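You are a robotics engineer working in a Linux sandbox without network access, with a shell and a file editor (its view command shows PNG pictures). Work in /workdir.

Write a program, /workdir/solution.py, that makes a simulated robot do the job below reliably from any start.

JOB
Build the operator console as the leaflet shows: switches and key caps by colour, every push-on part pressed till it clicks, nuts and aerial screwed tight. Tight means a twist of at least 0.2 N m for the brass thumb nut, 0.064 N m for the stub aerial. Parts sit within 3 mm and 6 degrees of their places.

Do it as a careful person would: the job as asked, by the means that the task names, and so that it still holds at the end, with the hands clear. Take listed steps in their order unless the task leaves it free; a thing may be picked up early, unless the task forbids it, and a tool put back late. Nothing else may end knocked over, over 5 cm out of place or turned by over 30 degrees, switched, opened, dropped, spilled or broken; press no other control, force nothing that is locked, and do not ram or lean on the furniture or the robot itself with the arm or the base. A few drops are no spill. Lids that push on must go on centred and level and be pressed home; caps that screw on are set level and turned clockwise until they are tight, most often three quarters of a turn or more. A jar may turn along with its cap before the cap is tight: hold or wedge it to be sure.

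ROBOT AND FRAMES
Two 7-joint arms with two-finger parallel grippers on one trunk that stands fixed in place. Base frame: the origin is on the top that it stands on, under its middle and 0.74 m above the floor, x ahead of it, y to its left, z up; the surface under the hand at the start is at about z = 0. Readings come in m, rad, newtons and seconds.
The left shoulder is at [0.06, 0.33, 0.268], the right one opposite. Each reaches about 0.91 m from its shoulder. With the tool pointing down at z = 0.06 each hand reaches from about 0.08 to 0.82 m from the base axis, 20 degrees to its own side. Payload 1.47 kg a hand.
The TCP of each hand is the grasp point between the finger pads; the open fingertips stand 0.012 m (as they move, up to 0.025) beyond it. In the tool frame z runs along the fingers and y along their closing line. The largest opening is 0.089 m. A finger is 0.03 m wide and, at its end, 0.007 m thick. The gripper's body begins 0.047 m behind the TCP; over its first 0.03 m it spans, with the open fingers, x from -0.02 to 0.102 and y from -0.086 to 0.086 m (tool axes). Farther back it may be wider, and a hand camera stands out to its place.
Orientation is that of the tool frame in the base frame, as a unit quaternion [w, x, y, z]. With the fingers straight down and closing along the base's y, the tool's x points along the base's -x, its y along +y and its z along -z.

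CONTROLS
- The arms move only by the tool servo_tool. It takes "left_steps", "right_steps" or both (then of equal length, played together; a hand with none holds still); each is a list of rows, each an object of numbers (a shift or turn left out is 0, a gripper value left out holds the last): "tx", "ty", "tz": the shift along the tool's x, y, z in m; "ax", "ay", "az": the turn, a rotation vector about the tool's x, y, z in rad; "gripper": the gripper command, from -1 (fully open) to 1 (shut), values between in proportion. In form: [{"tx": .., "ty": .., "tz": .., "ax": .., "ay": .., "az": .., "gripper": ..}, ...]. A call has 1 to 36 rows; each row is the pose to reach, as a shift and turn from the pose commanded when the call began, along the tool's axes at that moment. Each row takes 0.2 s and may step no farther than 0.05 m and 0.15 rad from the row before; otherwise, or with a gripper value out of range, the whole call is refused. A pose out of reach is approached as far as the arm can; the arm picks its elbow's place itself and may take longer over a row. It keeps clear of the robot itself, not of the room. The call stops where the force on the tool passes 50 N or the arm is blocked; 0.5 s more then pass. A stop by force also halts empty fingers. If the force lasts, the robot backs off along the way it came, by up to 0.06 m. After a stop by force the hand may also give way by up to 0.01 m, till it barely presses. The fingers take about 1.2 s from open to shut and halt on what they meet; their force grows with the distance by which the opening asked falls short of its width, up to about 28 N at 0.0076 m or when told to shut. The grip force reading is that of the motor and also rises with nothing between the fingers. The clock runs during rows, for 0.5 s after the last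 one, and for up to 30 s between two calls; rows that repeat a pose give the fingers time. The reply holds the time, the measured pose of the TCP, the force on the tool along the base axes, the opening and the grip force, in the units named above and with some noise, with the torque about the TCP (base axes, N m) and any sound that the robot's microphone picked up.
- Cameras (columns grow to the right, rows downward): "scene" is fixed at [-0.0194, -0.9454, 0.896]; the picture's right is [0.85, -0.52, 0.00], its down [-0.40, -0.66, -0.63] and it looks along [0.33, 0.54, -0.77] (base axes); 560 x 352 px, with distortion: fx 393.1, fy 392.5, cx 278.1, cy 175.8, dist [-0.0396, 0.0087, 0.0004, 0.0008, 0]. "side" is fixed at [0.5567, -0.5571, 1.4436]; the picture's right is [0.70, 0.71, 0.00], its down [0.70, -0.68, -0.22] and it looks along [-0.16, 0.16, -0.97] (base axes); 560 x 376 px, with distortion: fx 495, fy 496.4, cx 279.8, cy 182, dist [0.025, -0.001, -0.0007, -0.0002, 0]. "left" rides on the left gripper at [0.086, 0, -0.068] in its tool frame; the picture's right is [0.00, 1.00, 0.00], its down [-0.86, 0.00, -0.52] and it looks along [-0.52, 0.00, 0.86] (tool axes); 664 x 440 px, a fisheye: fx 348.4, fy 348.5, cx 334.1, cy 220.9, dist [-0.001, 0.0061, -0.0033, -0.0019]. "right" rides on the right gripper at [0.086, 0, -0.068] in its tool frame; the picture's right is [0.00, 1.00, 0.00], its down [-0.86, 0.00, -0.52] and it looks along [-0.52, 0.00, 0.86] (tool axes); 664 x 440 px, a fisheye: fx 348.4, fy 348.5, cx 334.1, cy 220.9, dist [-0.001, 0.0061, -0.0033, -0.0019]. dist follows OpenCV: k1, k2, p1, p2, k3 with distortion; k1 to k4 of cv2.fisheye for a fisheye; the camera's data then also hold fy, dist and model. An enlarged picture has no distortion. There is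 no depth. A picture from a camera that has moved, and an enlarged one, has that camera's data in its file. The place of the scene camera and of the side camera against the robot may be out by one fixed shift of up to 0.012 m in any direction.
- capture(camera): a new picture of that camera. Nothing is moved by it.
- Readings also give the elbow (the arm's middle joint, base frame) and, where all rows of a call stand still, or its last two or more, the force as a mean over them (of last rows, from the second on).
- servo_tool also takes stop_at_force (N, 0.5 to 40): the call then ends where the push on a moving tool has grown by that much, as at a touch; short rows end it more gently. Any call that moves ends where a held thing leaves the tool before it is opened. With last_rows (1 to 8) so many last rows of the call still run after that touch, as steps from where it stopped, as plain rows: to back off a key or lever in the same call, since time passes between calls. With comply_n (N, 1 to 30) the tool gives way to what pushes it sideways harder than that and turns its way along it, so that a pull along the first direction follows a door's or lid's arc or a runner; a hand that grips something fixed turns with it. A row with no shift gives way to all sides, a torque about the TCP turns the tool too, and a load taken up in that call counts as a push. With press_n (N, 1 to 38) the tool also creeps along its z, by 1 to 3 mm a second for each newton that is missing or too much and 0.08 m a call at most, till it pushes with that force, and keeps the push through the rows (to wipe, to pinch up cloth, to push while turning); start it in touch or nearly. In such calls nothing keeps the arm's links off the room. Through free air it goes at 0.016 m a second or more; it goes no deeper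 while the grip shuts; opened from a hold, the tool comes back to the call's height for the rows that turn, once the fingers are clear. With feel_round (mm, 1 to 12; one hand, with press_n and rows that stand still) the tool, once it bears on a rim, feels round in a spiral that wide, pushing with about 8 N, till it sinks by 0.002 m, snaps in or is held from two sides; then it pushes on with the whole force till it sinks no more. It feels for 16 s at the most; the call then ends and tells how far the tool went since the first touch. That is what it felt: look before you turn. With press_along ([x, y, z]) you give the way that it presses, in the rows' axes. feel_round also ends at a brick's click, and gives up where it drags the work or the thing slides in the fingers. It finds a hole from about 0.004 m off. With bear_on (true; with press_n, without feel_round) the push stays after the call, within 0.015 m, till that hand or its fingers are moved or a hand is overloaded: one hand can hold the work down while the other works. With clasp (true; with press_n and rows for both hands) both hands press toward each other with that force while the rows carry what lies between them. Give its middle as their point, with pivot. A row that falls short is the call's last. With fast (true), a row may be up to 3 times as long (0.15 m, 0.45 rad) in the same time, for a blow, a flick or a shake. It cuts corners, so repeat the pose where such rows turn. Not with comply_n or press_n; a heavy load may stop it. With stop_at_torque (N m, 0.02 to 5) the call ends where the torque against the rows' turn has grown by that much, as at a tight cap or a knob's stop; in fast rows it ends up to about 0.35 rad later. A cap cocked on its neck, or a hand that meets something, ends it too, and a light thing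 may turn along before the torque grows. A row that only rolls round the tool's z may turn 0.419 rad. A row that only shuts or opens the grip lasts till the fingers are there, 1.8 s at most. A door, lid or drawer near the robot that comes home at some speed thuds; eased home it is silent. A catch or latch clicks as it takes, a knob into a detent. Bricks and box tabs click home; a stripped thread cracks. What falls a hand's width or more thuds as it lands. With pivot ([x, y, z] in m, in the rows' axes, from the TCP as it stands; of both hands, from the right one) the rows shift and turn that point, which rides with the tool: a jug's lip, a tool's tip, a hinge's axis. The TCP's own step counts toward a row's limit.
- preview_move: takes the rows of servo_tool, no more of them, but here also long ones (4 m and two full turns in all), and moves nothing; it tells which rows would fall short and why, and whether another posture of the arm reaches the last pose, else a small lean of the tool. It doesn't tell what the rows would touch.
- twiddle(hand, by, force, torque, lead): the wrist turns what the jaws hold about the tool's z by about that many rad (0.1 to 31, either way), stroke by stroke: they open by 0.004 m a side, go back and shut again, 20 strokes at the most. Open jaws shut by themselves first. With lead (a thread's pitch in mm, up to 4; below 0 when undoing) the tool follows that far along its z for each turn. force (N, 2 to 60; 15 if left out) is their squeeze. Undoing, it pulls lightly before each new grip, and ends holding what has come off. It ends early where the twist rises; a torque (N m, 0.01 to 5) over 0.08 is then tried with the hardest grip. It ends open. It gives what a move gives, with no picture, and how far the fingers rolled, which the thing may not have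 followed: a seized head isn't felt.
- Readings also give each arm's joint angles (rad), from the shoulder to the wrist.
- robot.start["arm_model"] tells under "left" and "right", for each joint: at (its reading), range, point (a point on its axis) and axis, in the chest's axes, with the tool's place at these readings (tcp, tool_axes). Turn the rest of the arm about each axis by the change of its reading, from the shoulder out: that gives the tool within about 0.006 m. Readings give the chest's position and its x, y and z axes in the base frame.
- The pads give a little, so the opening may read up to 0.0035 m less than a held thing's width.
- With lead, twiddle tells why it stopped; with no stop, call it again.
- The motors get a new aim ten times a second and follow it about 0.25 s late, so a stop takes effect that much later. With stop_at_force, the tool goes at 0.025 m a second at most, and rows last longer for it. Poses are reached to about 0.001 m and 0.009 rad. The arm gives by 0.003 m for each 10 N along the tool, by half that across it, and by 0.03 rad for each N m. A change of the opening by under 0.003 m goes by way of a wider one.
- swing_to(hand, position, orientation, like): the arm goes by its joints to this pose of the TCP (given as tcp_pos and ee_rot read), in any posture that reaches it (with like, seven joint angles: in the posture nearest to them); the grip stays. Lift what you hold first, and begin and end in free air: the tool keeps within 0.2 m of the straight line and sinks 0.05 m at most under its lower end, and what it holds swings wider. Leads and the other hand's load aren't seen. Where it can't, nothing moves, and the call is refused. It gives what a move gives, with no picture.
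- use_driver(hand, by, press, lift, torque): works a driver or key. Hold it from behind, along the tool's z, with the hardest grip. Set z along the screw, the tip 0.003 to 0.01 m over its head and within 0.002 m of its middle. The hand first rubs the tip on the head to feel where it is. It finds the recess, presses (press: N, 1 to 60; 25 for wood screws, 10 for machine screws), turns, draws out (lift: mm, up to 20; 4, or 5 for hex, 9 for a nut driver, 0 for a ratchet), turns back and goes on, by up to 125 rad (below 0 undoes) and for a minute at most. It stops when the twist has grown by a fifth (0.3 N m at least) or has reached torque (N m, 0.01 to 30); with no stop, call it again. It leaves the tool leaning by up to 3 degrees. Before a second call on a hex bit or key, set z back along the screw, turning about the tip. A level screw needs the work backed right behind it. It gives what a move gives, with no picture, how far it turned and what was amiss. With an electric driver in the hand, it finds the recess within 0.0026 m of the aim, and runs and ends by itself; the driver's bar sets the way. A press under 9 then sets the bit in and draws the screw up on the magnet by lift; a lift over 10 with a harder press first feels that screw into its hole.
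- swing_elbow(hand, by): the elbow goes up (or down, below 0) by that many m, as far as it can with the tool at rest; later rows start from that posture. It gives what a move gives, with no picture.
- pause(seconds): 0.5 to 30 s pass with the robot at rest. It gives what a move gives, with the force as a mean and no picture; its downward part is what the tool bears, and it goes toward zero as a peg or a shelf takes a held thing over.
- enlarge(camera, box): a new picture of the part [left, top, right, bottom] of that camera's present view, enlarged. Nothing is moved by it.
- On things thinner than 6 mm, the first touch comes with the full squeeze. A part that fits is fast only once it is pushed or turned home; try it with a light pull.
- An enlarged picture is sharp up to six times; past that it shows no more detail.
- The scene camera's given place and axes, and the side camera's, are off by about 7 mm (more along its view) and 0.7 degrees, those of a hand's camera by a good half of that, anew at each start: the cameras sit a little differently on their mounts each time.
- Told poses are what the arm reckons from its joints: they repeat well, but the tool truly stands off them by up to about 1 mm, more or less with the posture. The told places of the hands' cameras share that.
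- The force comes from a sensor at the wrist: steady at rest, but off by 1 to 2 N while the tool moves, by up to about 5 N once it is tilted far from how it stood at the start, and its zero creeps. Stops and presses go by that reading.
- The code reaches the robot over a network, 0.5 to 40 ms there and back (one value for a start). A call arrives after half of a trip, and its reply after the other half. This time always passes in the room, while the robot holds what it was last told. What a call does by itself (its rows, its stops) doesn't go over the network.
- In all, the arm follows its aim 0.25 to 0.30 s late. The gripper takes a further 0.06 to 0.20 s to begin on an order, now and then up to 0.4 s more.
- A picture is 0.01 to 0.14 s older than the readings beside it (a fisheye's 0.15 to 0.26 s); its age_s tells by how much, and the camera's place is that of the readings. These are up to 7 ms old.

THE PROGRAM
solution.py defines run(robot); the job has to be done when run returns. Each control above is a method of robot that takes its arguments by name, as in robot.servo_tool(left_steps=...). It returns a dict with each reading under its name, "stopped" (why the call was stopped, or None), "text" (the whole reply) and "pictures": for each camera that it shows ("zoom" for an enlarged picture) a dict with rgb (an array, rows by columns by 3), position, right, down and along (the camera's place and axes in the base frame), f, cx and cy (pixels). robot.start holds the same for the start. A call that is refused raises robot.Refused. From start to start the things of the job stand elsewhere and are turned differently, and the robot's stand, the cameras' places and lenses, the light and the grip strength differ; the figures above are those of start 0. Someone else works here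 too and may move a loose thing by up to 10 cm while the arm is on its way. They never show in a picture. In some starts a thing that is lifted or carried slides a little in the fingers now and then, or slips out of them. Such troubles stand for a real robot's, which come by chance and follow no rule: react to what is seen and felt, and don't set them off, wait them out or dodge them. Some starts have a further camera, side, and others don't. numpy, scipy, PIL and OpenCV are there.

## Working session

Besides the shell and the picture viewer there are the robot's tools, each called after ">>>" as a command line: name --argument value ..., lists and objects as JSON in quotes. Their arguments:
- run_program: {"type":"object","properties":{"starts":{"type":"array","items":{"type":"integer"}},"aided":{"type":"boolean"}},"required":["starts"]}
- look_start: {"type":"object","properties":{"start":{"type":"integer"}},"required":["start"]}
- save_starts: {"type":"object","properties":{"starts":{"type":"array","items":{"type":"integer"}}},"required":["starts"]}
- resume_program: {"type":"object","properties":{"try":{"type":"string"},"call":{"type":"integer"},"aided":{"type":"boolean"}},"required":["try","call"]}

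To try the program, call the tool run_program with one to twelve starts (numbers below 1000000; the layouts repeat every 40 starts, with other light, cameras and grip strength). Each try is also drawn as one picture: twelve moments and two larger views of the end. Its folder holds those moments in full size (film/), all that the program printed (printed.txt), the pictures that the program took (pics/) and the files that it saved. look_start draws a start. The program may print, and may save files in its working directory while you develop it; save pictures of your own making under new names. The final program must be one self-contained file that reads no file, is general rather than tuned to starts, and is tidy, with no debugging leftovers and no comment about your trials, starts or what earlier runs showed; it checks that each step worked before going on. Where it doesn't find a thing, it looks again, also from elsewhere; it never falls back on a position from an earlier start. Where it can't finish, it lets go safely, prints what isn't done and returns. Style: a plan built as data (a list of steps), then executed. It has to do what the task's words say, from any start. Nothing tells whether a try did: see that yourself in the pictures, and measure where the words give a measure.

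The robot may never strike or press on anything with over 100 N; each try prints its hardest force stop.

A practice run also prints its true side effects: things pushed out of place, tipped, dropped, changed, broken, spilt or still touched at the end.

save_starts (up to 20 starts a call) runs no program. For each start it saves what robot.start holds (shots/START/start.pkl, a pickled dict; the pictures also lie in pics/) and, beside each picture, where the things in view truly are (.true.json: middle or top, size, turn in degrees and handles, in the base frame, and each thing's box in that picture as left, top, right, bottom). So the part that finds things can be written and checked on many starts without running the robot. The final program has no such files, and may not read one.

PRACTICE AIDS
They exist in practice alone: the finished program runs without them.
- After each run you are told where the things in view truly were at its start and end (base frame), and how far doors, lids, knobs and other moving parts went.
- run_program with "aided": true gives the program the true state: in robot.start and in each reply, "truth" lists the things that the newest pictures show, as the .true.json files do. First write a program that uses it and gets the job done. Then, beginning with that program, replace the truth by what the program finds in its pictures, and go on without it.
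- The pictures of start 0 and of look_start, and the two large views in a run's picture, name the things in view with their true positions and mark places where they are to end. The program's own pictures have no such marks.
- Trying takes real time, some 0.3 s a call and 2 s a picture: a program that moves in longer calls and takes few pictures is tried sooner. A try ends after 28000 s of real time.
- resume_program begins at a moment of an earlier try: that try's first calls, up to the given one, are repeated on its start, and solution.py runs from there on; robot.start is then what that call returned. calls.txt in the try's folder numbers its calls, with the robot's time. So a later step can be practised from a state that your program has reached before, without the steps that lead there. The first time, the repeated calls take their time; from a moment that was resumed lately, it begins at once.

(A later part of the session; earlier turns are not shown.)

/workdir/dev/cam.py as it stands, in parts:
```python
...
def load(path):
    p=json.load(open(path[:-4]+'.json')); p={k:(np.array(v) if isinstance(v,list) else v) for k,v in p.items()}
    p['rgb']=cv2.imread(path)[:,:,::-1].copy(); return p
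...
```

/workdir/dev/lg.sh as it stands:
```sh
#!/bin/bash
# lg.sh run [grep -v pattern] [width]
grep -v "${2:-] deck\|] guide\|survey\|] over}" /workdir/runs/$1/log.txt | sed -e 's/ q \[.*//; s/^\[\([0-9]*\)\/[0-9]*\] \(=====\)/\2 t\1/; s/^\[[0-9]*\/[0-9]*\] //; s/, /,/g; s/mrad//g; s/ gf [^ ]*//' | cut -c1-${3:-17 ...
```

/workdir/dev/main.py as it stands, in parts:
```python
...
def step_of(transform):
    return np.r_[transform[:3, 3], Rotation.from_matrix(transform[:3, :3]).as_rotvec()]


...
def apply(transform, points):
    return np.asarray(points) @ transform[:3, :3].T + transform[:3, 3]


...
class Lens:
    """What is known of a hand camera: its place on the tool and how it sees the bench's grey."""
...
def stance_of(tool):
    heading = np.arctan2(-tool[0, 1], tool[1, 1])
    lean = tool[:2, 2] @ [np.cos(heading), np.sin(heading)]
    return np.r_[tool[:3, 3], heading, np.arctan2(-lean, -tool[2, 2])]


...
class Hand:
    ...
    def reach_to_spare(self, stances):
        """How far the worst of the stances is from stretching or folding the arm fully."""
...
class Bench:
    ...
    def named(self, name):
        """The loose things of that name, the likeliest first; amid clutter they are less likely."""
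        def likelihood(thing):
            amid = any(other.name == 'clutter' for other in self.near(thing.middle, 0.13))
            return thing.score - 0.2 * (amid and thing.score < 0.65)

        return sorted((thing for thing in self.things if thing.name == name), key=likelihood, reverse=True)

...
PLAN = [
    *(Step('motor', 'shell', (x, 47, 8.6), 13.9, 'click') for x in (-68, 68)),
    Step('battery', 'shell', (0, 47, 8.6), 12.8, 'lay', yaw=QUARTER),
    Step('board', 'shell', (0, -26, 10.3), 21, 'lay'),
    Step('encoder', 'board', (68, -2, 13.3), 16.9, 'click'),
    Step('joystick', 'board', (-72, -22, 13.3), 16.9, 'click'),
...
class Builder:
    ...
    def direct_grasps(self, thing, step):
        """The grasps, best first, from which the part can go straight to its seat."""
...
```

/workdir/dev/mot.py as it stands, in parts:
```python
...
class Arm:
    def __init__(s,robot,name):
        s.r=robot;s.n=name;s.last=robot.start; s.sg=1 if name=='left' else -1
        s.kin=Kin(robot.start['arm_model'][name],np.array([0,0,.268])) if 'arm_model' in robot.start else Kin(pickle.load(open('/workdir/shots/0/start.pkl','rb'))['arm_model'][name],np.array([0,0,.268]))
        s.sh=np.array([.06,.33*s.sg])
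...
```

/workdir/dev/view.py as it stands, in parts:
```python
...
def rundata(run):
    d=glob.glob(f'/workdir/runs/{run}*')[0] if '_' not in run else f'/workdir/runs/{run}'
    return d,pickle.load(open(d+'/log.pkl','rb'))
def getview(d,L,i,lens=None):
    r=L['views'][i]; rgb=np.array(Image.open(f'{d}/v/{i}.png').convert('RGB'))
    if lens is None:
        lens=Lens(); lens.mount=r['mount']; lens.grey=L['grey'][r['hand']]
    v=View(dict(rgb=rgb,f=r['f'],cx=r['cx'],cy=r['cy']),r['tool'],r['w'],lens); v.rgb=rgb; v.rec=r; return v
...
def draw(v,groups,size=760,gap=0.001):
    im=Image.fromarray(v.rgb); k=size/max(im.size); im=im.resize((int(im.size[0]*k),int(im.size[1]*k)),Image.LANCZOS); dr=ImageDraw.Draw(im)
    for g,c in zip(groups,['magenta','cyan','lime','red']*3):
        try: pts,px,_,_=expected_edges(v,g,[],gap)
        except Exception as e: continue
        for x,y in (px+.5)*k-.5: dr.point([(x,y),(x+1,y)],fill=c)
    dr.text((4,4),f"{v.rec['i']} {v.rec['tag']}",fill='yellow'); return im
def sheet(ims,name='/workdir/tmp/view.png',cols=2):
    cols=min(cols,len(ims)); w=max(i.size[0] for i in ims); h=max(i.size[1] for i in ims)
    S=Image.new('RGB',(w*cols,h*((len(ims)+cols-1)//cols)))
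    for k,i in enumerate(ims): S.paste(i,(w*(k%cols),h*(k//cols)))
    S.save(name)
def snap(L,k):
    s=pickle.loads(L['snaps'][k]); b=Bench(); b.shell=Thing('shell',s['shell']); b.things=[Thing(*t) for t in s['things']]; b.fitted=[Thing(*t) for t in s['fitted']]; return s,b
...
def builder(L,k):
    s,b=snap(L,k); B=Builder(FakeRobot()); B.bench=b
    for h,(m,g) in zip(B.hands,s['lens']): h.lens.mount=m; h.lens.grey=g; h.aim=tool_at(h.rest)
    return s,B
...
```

View /workdir/tmp/view.png

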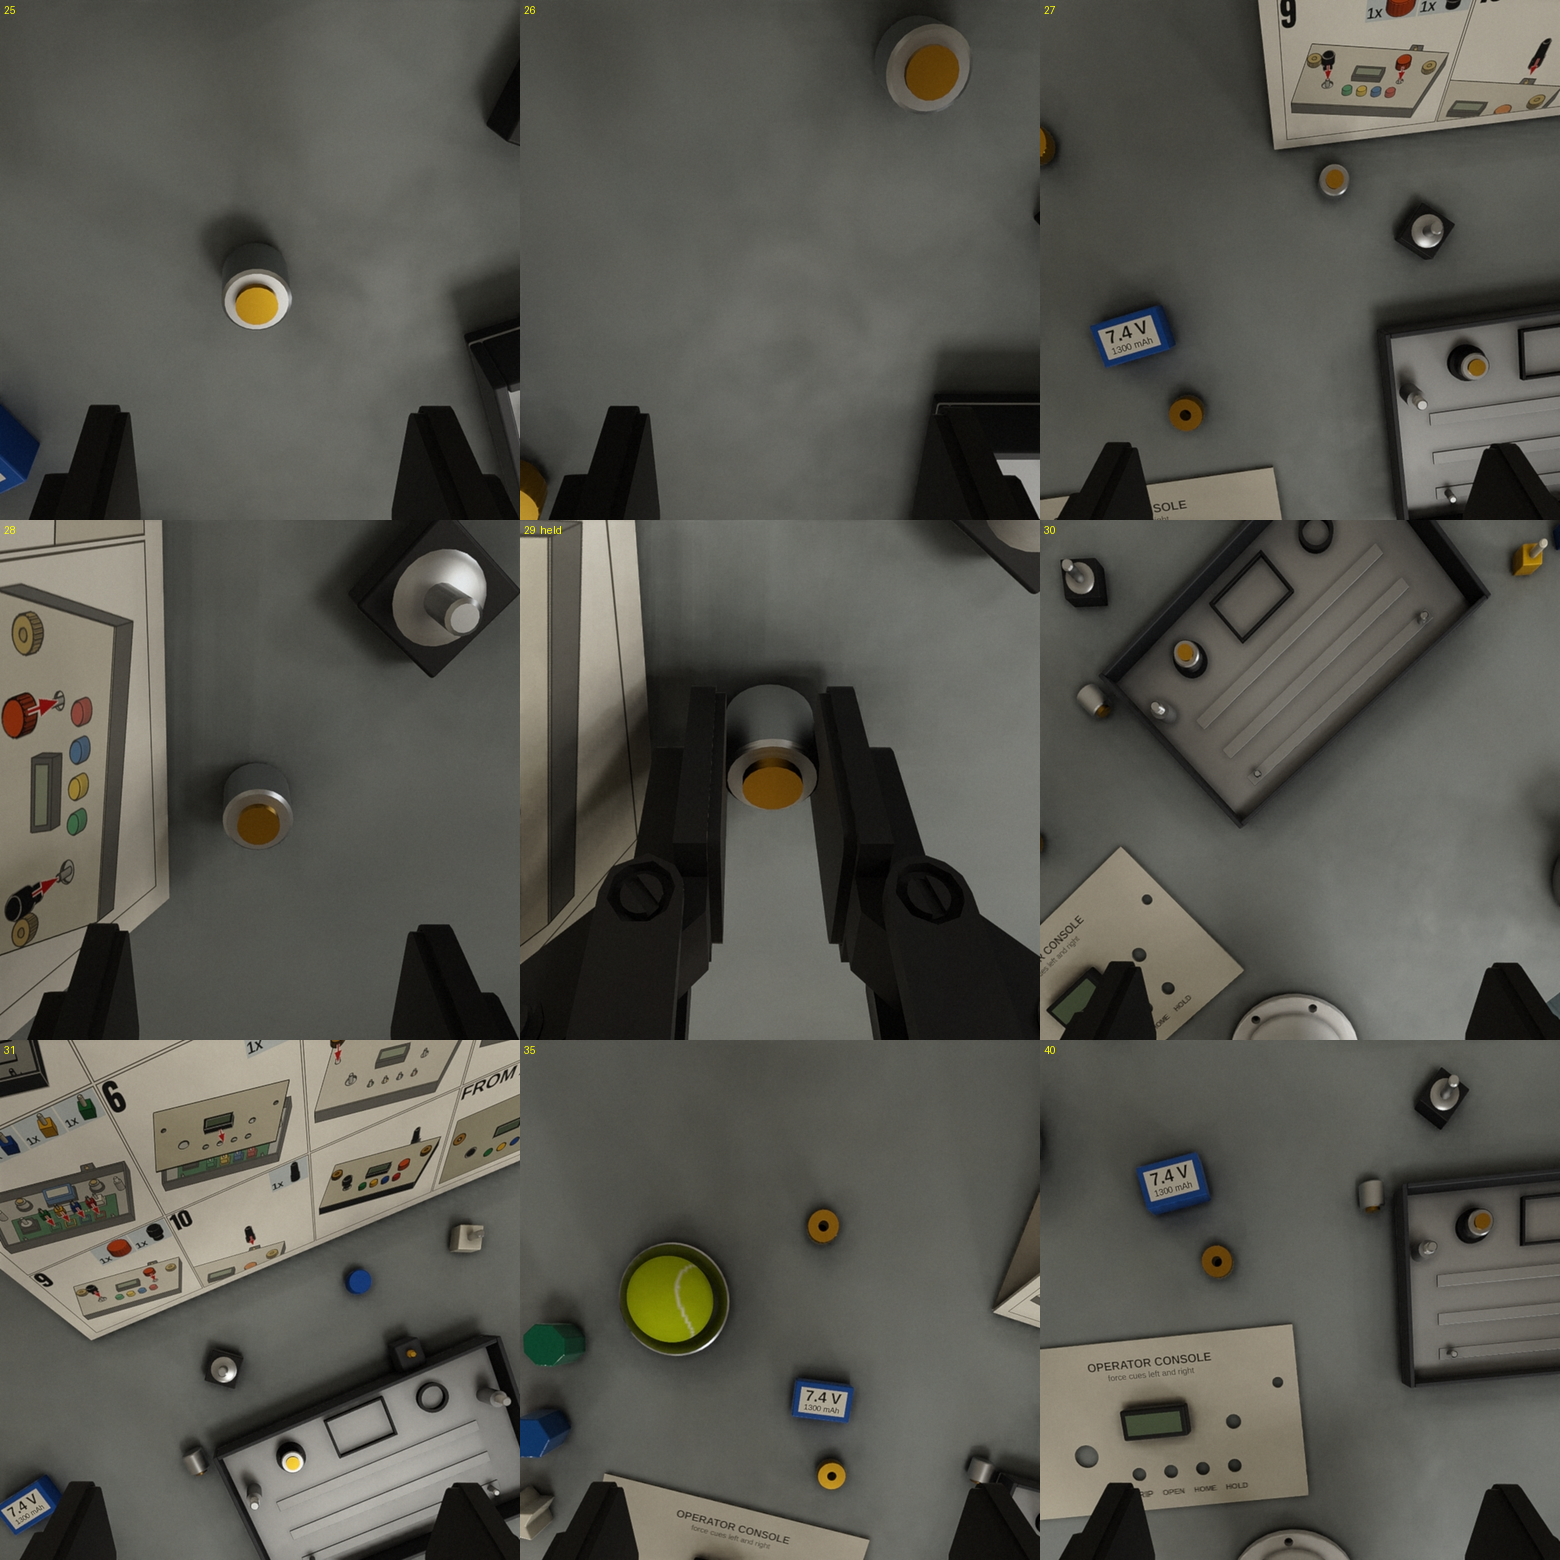

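```bash
cd /workdir && for s in 11 34 5 6; do grep -h "] survey" runs/016_start$s/log.txt | cut -c1-150; done; echo; grep "!!\|preview" runs/016_start34/log.txt | tail -1 | cut -c1-330; echo "### 5"; dev/lg.sh 016_start5 | grep "t[0-9]* plate\|t[0-9]* nut" | cut -c1-1500; echo "### 6";  dev/lg.sh 016_start6 "] deck\|] guide\|survey\|] over\|] held" 230| tail -1 | cut -c1-1700; echo "### 14"; dev/lg.sh 016_start14 "] deck\|] guide\|survey\|] over" 200| grep "t[0-9]* plate\|t[0-9]* yellow cap" | cut -c1-2500
```

```text
[123/309] survey leaflet(0.652,-0.260,-91;0.29) ball(0.617,0.185,-0;0.30) board(0.182,-0.532,-104;0.81) plate(0.240,0.082,86;0.86) nut(0.398,0.004,-0;
[104/311] survey ball(0.619,-0.020,-0;0.33) board(0.283,-0.667,-93;0.82) plate(0.155,-0.159,176;0.78) nut(0.362,-0.201,0;0.77) battery(0.420,-0.136,45
[116/294] survey leaflet(0.554,-0.333,-89;0.33) ball(0.559,0.192,-0;0.29) board(0.090,-0.538,113;0.75) plate(0.233,0.019,-170;0.75) blue cap(0.299,-0.
[127/333] survey leaflet(0.663,-0.186,-93;0.49) ball(0.684,0.241,-0;0.30) board(0.216,-0.377,-64;0.84) plate(0.309,0.236,-100;0.79) blue cap(0.352,-0.

[360/653] !! servo_tool stopped in row 10 (right hand): the force on the tool passed its limit at 50 N (the readings are from after the stop); the commanded pose is now the measured one []
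### 5
===== t543 plate call 458 | measured plate(0.233,0.019,-170;1.00) moved [0.1,0.4] v65 | held 0.87 [0.107,0.19,1.115] free 0.88 [-0.1,0.2,0.1]mm [-1,-1,1] v66 | picked right w 0.028 [0.23,0.01,0.1,-2.97,-0.0] | held 0.30 [-2.013,0.172,-3.004] free 0.85 [-0.3,-0.1,-2.3]mm [-2,0,-2] v67 | MISHAP the plate has slid in the fingers | set down plate(0.300,0.004,-0;1.00) | preview right hand would fall short: row 7,8,9,10 (row 7: joint 2,7 at its end (1 is at the shoulder); short by 0.007 m and 1.396 rad; another posture of the arm reaches  | preview right hand would fall short: row 7,8,9,10 (row 7: joint 2,7 at its end (1 is at the shoulder); short by 0.008 m and 1.344 rad; another posture of the arm reaches  | preview right hand would fall short: row 7,8,9,10 (row 7: joint 2,7 at its end (1 is at the shoulder); short by 0.007 m and 1.431 rad; another posture of the arm reaches  | no way right [0.294,-0.266,0.137,1.567,0.0] | measured plate(0.299,0.005,-0;0.99) moved [-0.7,0.2] v68 | held 0.89 [0.2,-0.21,2.146] free 0.89 [0.2,-0.2,-0.0]mm [-1,1,2] v69 | picked right w 0.028 [0.3,0.01,0.1,3.13,-0.0] | held 0.81 [0.023,-0.0,-0.398] free 0.84 [0.2,-0.0,0.0]mm [-1,2,-2] v70 | touch 0.40 [-0.2,0.1] F [0,0,-3] | press 0.30 [0.2,0.0] F [-2,-1,5] | after 0.95 [0.2,-0.3,0.3]mm [-1,-1,-3] v71 
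===== t631 nut call 526 | measured nut(0.521,0.050,-0;0.86) moved [0.6,-0.6] v72 | held 0.89 [-0.044,0.239,0.0] free 0.87 [0.5,0.3,-0.7]mm [0,3,0] v73 | picked right w 0.0256 [0.52,0.05,0.1,-1.96,0.0] | held 0.93 [-0.062,-0.011,-0.0] free 0.92 [-0.1,0.0,-0.1]mm [2,12,0] v74 | held 0.90 [-0.545,-0.186,-0.0] free 0.91 [-0.2,-0.1,-0.5]mm [1,12,0] v74 | touch 7.40 [0.2,0.1] F [1,1,-2] | press 7.40 [0.2,0.1] F [-1,-1,4] | turn 5.40 [0.1,-0.3] F [0,0,0] ['fingers rolled: 18.151'] | turn 1.40 [-0.3,-0.2] F [0,0,0] ['fingers rolled: 16.057'] | turn 0.30 [-0.2,0.1] F [0,0,0] ['fingers rolled: 2.967','stopped: the twist at the wrist rose to the torque asked for'] | after 0.86 [-0.2,-0.1,-0.1]mm [0,0,0] v75 
===== t824 nut call 567 | measured nut(0.632,-0.049,0;0.78) moved [-0.1,-0.1] v76 | MISHAP the fingers met something beside the nut | measured nut(0.632,-0.049,0;0.78) moved [-0.0,-0.0] v77 | MISHAP the fingers met something beside the nut | measured nut(0.632,-0.049,-0;0.72) moved [-0.2,-0.0] v78 | MISHAP the fingers met something beside the nut | measured nut(0.632,-0.048,0;0.77) moved [0.2,0.2] v79 | MISHAP the fingers met something beside the nut | measured nut(0.632,-0.049,0;0.77) moved [-0.2,-0.2] v80 | MISHAP the fingers met something beside the nut | measured nut(0.632,-0.049,-0;0.78) moved [0.3,0.1] v81 | MISHAP the fingers met something beside the nut | measured nut(0.632,-0.049,0;0.79) moved [-0.0,-0.1] v82 | MISHAP the fingers met something beside the nut | measured nut(0.632,-0.049,-0;0.79) moved [-0.2,-0.2] v83 | MISHAP the fingers met something beside the nut | end 
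### 6
===== t813 nut call 517 | preview right hand would fall short: row 7,8 (row 7: the arm would meet the robot's body; short by 0.022 m and 1.501 rad; another posture of the arm reaches the last pose) | preview right hand would fall short: row 8,9 (row 8: the arm would meet the robot's body; short by 0.017 m and 1.571 rad; another posture of the arm reaches the last pose) | preview right hand would fall short: row 8,9 (row 8: the arm would meet the robot's body; short by 0.021 m and 1.396 rad; another posture of the arm reaches the last pose) | no way right [0.169,-0.61,0.36,1.942,0.0] | measured nut(0.633,0.155,0;0.63) moved [-0.3,0.2] v71 | picked left w 0.0253 [0.63,0.16,0.09,2.75,-0.0] | preview left hand would fall short: row 4,5,6 (row 4: joint 1 at its end (1 is at the shoulder); short by 0.016 m and 0.035 rad; another posture of the arm reaches the last pose) | preview left hand would fall short: row 4,5 (row 4: joint 1 at its end (1 is at the shoulder); short by 0.117 m and 0.279 rad; another posture of the arm reaches the last pose) | preview left hand would fall short: row 3,4,5 (row 3: joint 1 at its end (1 is at the shoulder); short by 0.012 m and 0.035 rad; another posture of the arm reaches the last pose) | no way left [0.365,-0.227,0.094,2.091,0.0] | preview left hand would fall short: row 4,5,6 (row 4: joint 1 at its end (1 is at the shoulder); short by 0.015 m and 0.035 rad; another posture of the arm reaches the last pose) | preview left hand would fall short: row 4,5,6 (row 4: joint 1 at its end (1 is at the shoulder); short by 0.022 m and 0.087 rad; another posture of the arm reaches the last pose) | preview left hand would fall short: row 4,5 (row 4: jo
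### 14
===== t529 plate call 428 | measured plate(0.217,0.108,-5;1.00) moved [0.2,-0.0] v62 | MISHAP the right hand was stopped on its way | measured plate(0.217,0.108,-5;1.00) moved [0.3,-0.0] v64 | MISHAP the right hand was stopped on its way | measured plate(0.217,0.108,-5;1.00) moved [-0.2,0.1] v66 | MISHAP the right hand was stopped on its way | measured plate(0.217,0.108,-5;1.00) moved [0.3,-0.2] v68 | MISHAP the right hand was stopped on its way | measured plate(0.217,0.108,-5;0.99) moved [-0.6,0.2] v70 | held 0.89 [-0.464,-0.094,-4.905] free 0.89 [-0.3,-0.0,0.4]mm [1,-4,-4] v71 | picked left w 0.028 [0.22,0.11,0.1,3.05,-0.0] | held 0.88 [0.16,0.0,-1.35] free 0.87 [0.3,0.1,0.4]mm [1,-4,1] v72 | touch 0.20 [-0.4,-0.1] F [0,0,-2] | press -0 [-0.1,-0.8] F [0,2,6] | after 0.95 [-0.3,-0.4,0.6]mm [0,0,0] v73 
===== t1221 yellow cap call 678 | measured yellow cap(0.396,-0.558,0;0.82) moved [-0.4,-0.5] v90 | held 0.70 [0.278,-0.106,-0.0] free 0.70 [0.1,-0.2,0.1]mm [-6,13,0] v91 | picked right w 0.0196 [0.4,-0.56,0.09,-3.14,-0.0] | held 0.35 [-0.016,-0.039,-0.0] free 0.31 [0.4,0.0,-0.5]mm [9,5,-14] v92 | MISHAP the yellow cap has slid in the fingers | set down yellow cap(0.150,-0.103,-45;1.00) | measured yellow cap(0.149,-0.103,0;0.82) moved [-0.7,0.3] v93 | held 0.68 [-0.123,-0.135,-0.0] free 0.68 [-0.5,-0.1,0.3]mm [1,11,0] v94 | picked right w 0.02 [0.15,-0.1,0.09,-2.36,-0.0] | held 0.38 [-0.127,0.024,-0.0] free 0.29 [0.1,0.1,-0.2]mm [16,-8,0] v95 | MISHAP the yellow cap has slid in the fingers | set down yellow cap(0.150,-0.103,-45;1.00) | measured yellow cap(0.149,-0.103,0;0.84) moved [-0.6,0.1] v96 | held 0.57 [-0.224,-0.186,-0.0] free 0.56 [-0.1,-0.1,-0.2]mm [0,11,0] v97 | picked right w 0.02 [0.15,-0.1,0.09,-1.96,0.0] | held 0.40 [-0.006,0.063,0.0] free 0.39 [0.3,0.1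,-0.5]mm [4,14,0] v98 | held 0.42 [-0.421,-0.012,0.0] free 0.39 [0.4,0.0,-1.2]mm [3,15,-1] v98 | touch 0.90 [0.1,0.1] F [-1,0,1] | press 0.70 [0.5,0.3] F [-1,0,6] | press13 -0.40 [0.2,0.2] F [-3,-3,13] ['heard: snap'] | after 0.83 [0.2,0.3,-1.1]mm [0,0,0] v99 
```

View /workdir/runs/016_start34/film.png

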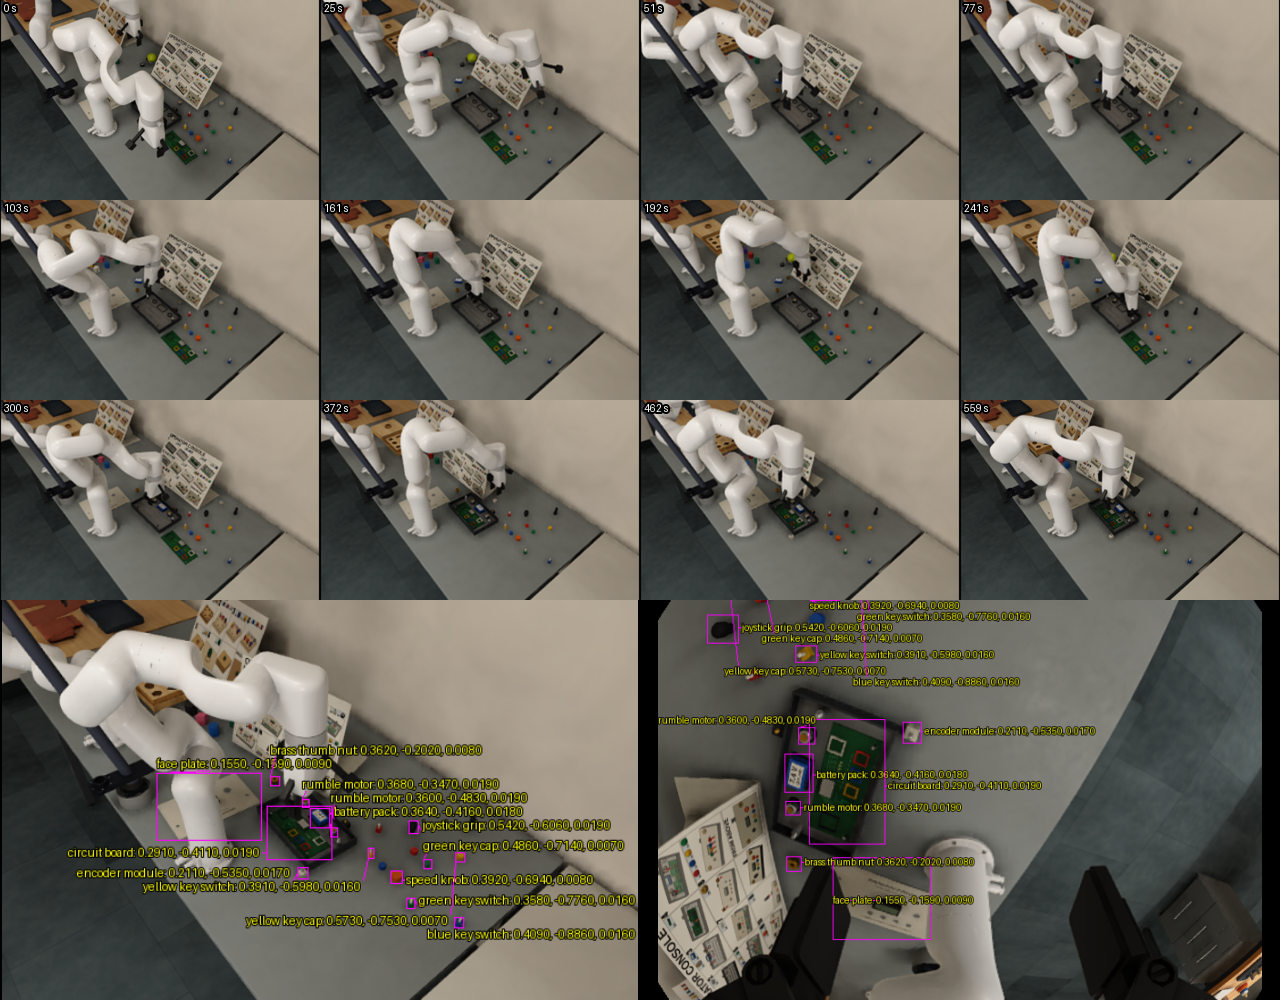

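```bash
cd /workdir/dev && cat > t_leaf0.py <<'EOF'
from view import *
ims=[]
for d in sorted(glob.glob('/workdir/runs/016_*'),key=lambda d:int(d.split('start')[1])):
    L=pickle.load(open(d+'/log.pkl','rb')); s,b=snap(L,0); lf=b.named('leaflet'); lens={}
    for h,(m,g) in zip(('right','left'),s['lens']): lens[h]=Lens(); lens[h].mount=m; lens[h].grey=g
    c=apply(b.shell.place,[0,.31,0]); V=[getview(d,L,i,lens[L['views'][i]['hand']]) for i in range(10)]
    v=min(V,key=lambda v:norm(v.rec['point'][:2]-c[:2]))
    print(d[-8:],*( [step_of(inv(b.shell.place)@lf[0].place)[[0,1,5]],round(lf[0].score,2)] if lf else ['none']),lens['right'].grey,lens['left'].grey)
    v.rec['tag']=d[-8:]; im=draw(v,[[lf[0].body]] if lf else [],400,0.004); ims.append(im)
sheet(ims,cols=4)
EOF
python3 t_leaf0.py
```

```text
6_start1 [-0.0351  0.2821 -0.0105] 0.22 [97.1397 90.7661 78.0194] [104.9639  97.1817  82.679 ]
6_start4 [0.0074 0.3302 0.025 ] 0.35 [85.5423 85.9835 77.3406] [84.8295 88.1789 82.5001]
6_start5 [0.0679 0.2685 0.0158] 0.33 [70.1584 73.2039 72.1535] [73.3501 73.7341 68.2467]
6_start6 [ 0.0707  0.3273 -0.0571] 0.49 [90.289  89.4915 80.6323] [69.7693 68.8831 61.6921]
6_start7 [ 0.0263  0.305  -0.0369] 0.49 [87.0269 85.6929 78.644 ] [88.3071 88.2228 81.3649]
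6_start9 [0.0157 0.3307 0.034 ] 0.32 [96.8209 92.7955 82.6149] [94.7412 94.6114 86.1029]
_start11 [ 0.0453  0.3172 -0.0115] 0.29 [68.8822 68.9408 63.5002] [67.3255 66.2375 60.2264]
_start13 [-0.0296  0.3288 -0.0162] 0.5 [75.643  77.559  68.5672] [77.4127 79.784  71.5231]
_start14 [0.0082 0.2735 0.0319] 0.29 [111.0924 106.3003  91.419 ] [90.5374 86.8307 75.3092]
_start15 [ 0.0033  0.3292 -0.0251] 0.36 [92.9933 87.205  68.7145] [87.7683 85.6615 74.026 ]
_start17 [0.1436 0.3181 0.1565] 0.25 [106.673  103.5278  92.6994] [80.9019 84.9045 78.2236]
_start34 none [87.9523 82.634  72.6251] [84.5841 79.2296 70.5755]
```

View /workdir/tmp/view.png

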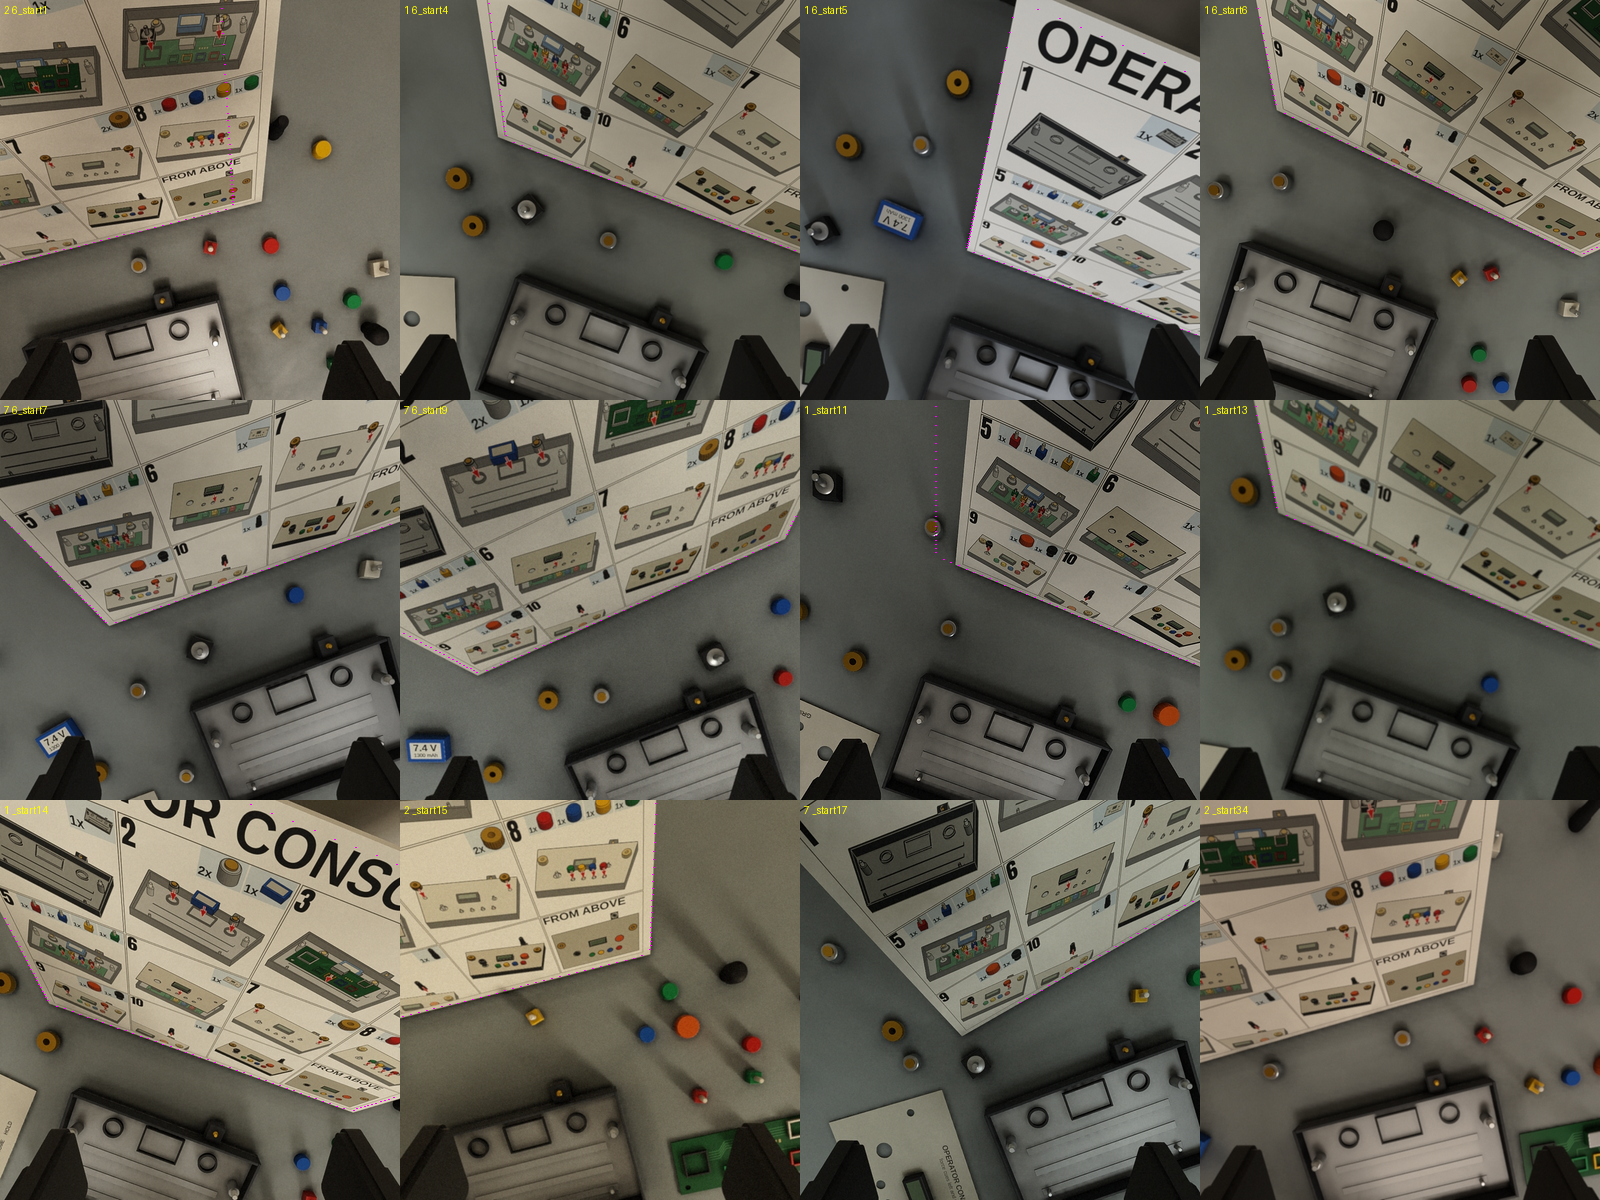

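```bash
cd /workdir && ls runs/016_start5/film | tr '\n' ' '; sed -n '567,590p' runs/016_start5/calls.txt | tr '\n' ';'; cd dev; python3 - <<'EOF'
from view import *
d,L=rundata('016_start5')
for i in (76,77,80): r=L['views'][i]; print(r['hand'],stance_of(r['tool']),r['q'],r['w'])
s,B=builder(L,12); t=B.bench.named('nut')[0]
for g in B.direct_grasps(t,PLAN[12])[:3]: print(g.hand.name,g.stance,g.cost,g.hand.reach_to_spare(g.stance))
ims=[draw(getview(d,L,76),[],700),Image.open(sorted(glob.glob(d+'/film/*'))[10]).convert('RGB')]
d,L=rundata('016_start14')
for i in (62,63,64,70): r=L['views'][i]; print(r['hand'],stance_of(r['tool']),r['q'],r['w'])
sheet(ims)
EOF
```

```text
00_0s.png 01_38s.png 02_71s.png 03_109s.png 04_159s.png 05_220s.png 06_274s.png 07_377s.png 08_467s.png 09_640s.png 10_834s.png 11_948s.png 567 824.1 s enlarge;568 825.4 s servo_tool;569 826.5 s servo_tool;570 826.6 s preview_move;571 829.8 s servo_tool;572 832.7 s servo_tool;573 833.5 s servo_tool;574 834.5 s pause;575 834.5 s enlarge;576 836.0 s servo_tool;577 837.4 s servo_tool;578 838.3 s servo_tool;579 839.3 s servo_tool;580 840.2 s servo_tool;581 842.8 s servo_tool;582 844.4 s servo_tool;583 845.2 s servo_tool;584 846.3 s servo_tool;585 846.3 s preview_move;586 847.3 s servo_tool;587 848.3 s pause;588 848.3 s enlarge;589 849.8 s servo_tool;590 851.2 s servo_tool;right [ 0.6322 -0.0474  0.1056 -2.3543  0.002 ] [-0.051  0.838  0.747  1.388 -0.59   1.141 -0.014] 0.0575
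right [ 0.6318 -0.0486  0.1037 -2.3576 -0.0013] [-0.037  0.831  0.719  1.388 -0.562  1.134 -0.026] 0.0575
right [ 0.6323 -0.0485  0.1048 -2.3601 -0.    ] [-0.021  0.82   0.693  1.388 -0.541  1.127 -0.035] 0.0575
right [ 0.6323 -0.0485  0.0299  3.927   0.    ] 0.21189777732075607 0.07814092274321083
right [ 0.6323 -0.0485  0.0299  2.3562  0.    ] 0.24033306229130696 0.07814092274321094
right [ 0.6323 -0.0485  0.0299  5.4978  0.    ] 0.39358817679302055 0.07814092274321083
right [ 0.216   0.1135  0.1549 -0.0896 -0.003 ] [ 3.044 -1.009 -1.482  2.075 -1.037  1.375 -1.1  ] 0.06
right [ 0.2908 -0.1649  0.1369 -1.5719 -0.001 ] [ 1.778 -1.114 -1.082  2.723 -0.953  1.339 -0.169] 0.0888
right [ 0.2177  0.1134  0.1546 -0.0915 -0.0015] [ 3.039 -0.96  -1.503  2.077 -0.998  1.34  -1.122] 0.0596
left [0.2174 0.1142 0.1527 3.0524 0.0061] [ 0.641 -0.67   0.311  2.824  0.227  0.974  0.668] 0.06
```

View /workdir/tmp/view.png

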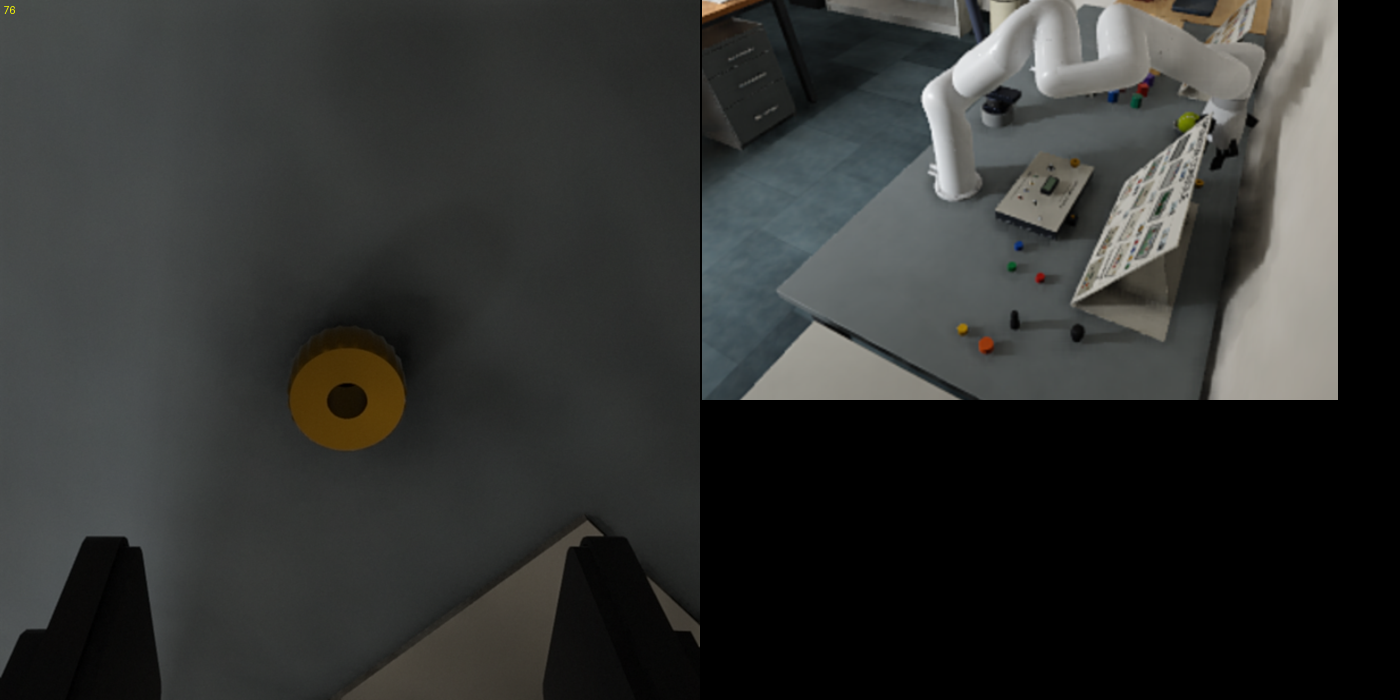

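```bash
cd /workdir/dev; python3 - <<'EOF'
from view import *
for run,h in (('016_start14','right'),('016_start6','left'),('016_start5','right')):
    d,L=rundata(run); print(run,h); o=[]
    for r in L['views']:
        if r['hand']==h and (r['load'] is not None or r['i']<21):
            st=stance_of(r['tool']); sh=np.array([.06,.33 if h=='left' else -.33]); off=st[:2]-sh
            o.append(f"{r['i']}:az{np.arctan2(off[1],off[0]):.1f} r{norm(off):.2f} q{r['q'][:3].round(1).tolist()}".replace(', ',','))
    print(' | '.join(o[:34]))
S=pickle.load(open('/workdir/shots/0/start.pkl','rb'))
for j in S['arm_model']['right'] if isinstance(S['arm_model']['right'],list) else S['arm_model']['right'].items(): print(j)
EOF
```

```text
016_start14 right
0:az0.8 r0.19 q[-0.3,-1.6,0.3] | 1:az0.4 r0.44 q[-0.9,-0.8,0.9] | 2:az-0.3 r0.42 q[-1.3,-0.7,0.8] | 3:az-0.8 r0.55 q[-1.9,-0.1,1.1] | 4:az-1.2 r0.40 q[-1.9,-0.7,0.5] | 5:az-0.6 r0.17 q[-0.9,-1.5,0.1] | 13:az0.7 r0.29 q[-0.4,-1.0,1.1] | 14:az0.9 r0.26 q[0.1,-1.3,0.8] | 15:az0.6 r0.26 q[0.2,-0.6,0.5] | 16:az0.4 r0.26 q[0.4,-0.6,-0.3] | 17:az0.7 r0.27 q[0.7,-0.7,-0.0] | 18:az-0.3 r0.48 q[0.0,-0.2,-0.4] | 34:az-0.9 r0.18 q[-0.5,-0.5,-0.4] | 35:az0.7 r0.28 q[0.6,-0.2,0.2] | 38:az-0.5 r0.49 q[-0.2,0.4,-0.4] | 39:az0.4 r0.24 q[0.3,-0.5,0.1] | 42:az0.9 r0.61 q[0.7,0.7,0.3] | 43:az0.9 r0.31 q[0.4,-0.2,0.5] | 46:az-0.2 r0.28 q[-0.3,-0.2,0.1] | 47:az0.5 r0.21 q[0.2,-0.8,0.5] | 50:az-0.4 r0.28 q[-0.5,-0.2,0.1] | 51:az0.6 r0.23 q[0.3,-0.7,0.5] | 54:az-0.1 r0.24 q[-0.4,-0.4,0.4] | 55:az0.7 r0.24 q[0.3,-0.6,0.5] | 58:az-0.1 r0.18 q[0.6,-1.2,-1.3] | 59:az0.8 r0.26 q[1.9,-1.1,-1.3] | 83:az-0.3 r0.36 q[1.2,-1.3,-1.6] | 84:az0.5 r0.21 q[1.4,-1.2,-1.0] | 87:az-0.1 r0.32 q[1.4,-1.2,-1.6] | 88:az0.6 r0.23 q[1.7,-1.4,-1.2] | 91:az-0.6 r0.41 q[1.1,-1.4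,-1.6] | 92:az0.7 r0.24 q[1.8,-1.3,-1.2] | 94:az1.2 r0.24 q[2.2,-0.8,-1.4] | 95:az0.7 r0.24 q[1.8,-1.3,-1.2]
016_start6 left
6:az-0.8 r0.19 q[-0.3,-1.6,0.3] | 7:az-0.4 r0.44 q[-0.9,-0.8,0.9] | 8:az0.3 r0.42 q[-1.3,-0.7,0.8] | 9:az0.6 r0.17 q[-0.9,-1.5,0.1] | 10:az-0.9 r0.49 q[-0.3,0.0,1.1] | 11:az-1.0 r0.50 q[0.3,0.4,0.8] | 12:az-1.1 r0.50 q[0.7,0.3,0.5] | 13:az-1.0 r0.51 q[0.6,0.2,0.5] | 20:az-0.3 r0.60 q[1.2,0.3,-1.0] | 22:az-0.6 r0.48 q[1.3,0.5,-0.7] | 23:az-0.9 r0.50 q[1.6,0.4,-0.7] | 26:az-0.7 r0.55 q[1.3,0.7,-0.7] | 27:az-1.0 r0.61 q[1.5,0.7,-0.6] | 30:az-0.0 r0.46 q[0.9,0.5,-0.8] | 31:az-0.9 r0.55 q[1.6,0.6,-0.7] | 72:az-0.3 r0.60 q[2.8,-0.9,-2.2] | 75:az-0.5 r0.48 q[2.8,-0.6,-2.3] | 77:az-0.5 r0.48 q[2.6,-0.7,-2.1] | 79:az-0.5 r0.48 q[2.6,-0.8,-2.0] | 81:az-0.5 r0.48 q[2.6,-0.8,-2.0] | 83:az-0.5 r0.48 q[2.6,-0.8,-2.0] | 86:az-0.5 r0.48 q[2.7,-0.6,-2.2] | 88:az-0.5 r0.48 q[2.7,-0.7,-2.1]
016_start5 right
0:az0.8 r0.19 q[-0.3,-1.6,0.3] | 1:az0.4 r0.44 q[-0.9,-0.8,0.9] | 2:az-0.3 r0.42 q[-1.3,-0.7,0.8] | 3:az-0.8 r0.55 q[-1.9,-0.1,1.1] | 4:az-1.2 r0.40 q[-1.9,-0.7,0.5] | 5:az-0.6 r0.17 q[-0.9,-1.5,0.1] | 13:az0.3 r0.25 q[-0.8,-1.2,1.1] | 14:az0.5 r0.22 q[-0.2,-1.5,0.8] | 15:az0.3 r0.22 q[-0.1,-0.8,0.5] | 16:az0.0 r0.22 q[0.5,-1.2,-1.1] | 17:az0.3 r0.23 q[1.2,-1.2,-0.7] | 18:az-0.5 r0.53 q[0.7,-0.2,-1.2] | 19:az0.5 r0.52 q[1.2,-0.1,-0.6] | 20:az0.5 r0.58 q[1.0,0.6,-0.6] | 21:az0.5 r0.58 q[1.0,0.7,-0.5] | 22:az0.5 r0.30 q[1.1,-0.3,-0.7] | 25:az1.0 r0.61 q[1.3,0.7,-0.4] | 26:az-0.0 r0.27 q[0.7,-0.5,-0.9] | 29:az0.6 r0.50 q[1.1,0.5,-0.5] | 32:az0.5 r0.40 q[0.7,0.2,-0.2] | 33:az0.2 r0.28 q[0.8,-0.4,-0.7] | 37:az-1.5 r0.22 q[-0.7,-0.7,-1.1] | 38:az0.3 r0.23 q[1.1,-0.9,-1.0] | 41:az-1.1 r0.47 q[0.8,-1.3,-1.7] | 42:az-0.0 r0.23 q[0.7,-0.9,-1.0] | 45:az0.8 r0.52 q[1.5,0.6,-0.7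] | 46:az0.6 r0.25 q[1.3,-0.6,-0.8] | 49:az-0.9 r0.31 q[0.5,-1.0,-1.6] | 50:az0.0 r0.18 q[0.6,-1.2,-1.0] | 53:az-0.9 r0.25 q[0.3,-0.9,-1.4] | 54:az0.2 r0.19 q[0.8,-1.2,-1.0] | 57:az-0.4 r0.33 q[1.1,-0.7,-1.6] | 58:az0.3 r0.19 q[0.9,-1.1,-0.9] | 61:az-0.8 r0.19 q[0.0,-1.6,-1.5]
('at', [-0.91054, -0.63739, 0.36722, 2.21395, 0.21869, 1.53449, 2.5302])
('range', [[-3.05433, 3.05433], [-2.02458, 2.05949], [-3.05433, 3.05433], [-0.05236, 3.15905], [-3.05433, 3.05433], [-1.65806, 3.10669], [-3.05433, 3.05433]])
('point', [[0.06, -0.33, 0.0], [0.06, -0.33, 0.0], [-0.0469, -0.1923, 0.2355], [-0.0079, -0.2118, 0.2647], [0.2828, -0.3985, 0.3275], [0.2828, -0.3985, 0.3275], [0.3448, -0.4423, 0.2304]])
('axis', [[0.0, 0.0, 1.0], [0.7899, 0.6133, 0.0], [-0.365, 0.4701, 0.8036], [0.5602, 0.8003, -0.2137], [0.8139, -0.5798, -0.0375], [0.5803, 0.8144, 0.0031], [0.0009, 0.0032, -1.0]])
('slides', [False, False, False, False, False, False, False])
('tcp', [0.3449, -0.4418, 0.0806])
('tool_axes', [[-1.0, 0.0077, -0.0009], [0.0077, 1.0, 0.0032], [0.0009, 0.0032, -1.0]])
```

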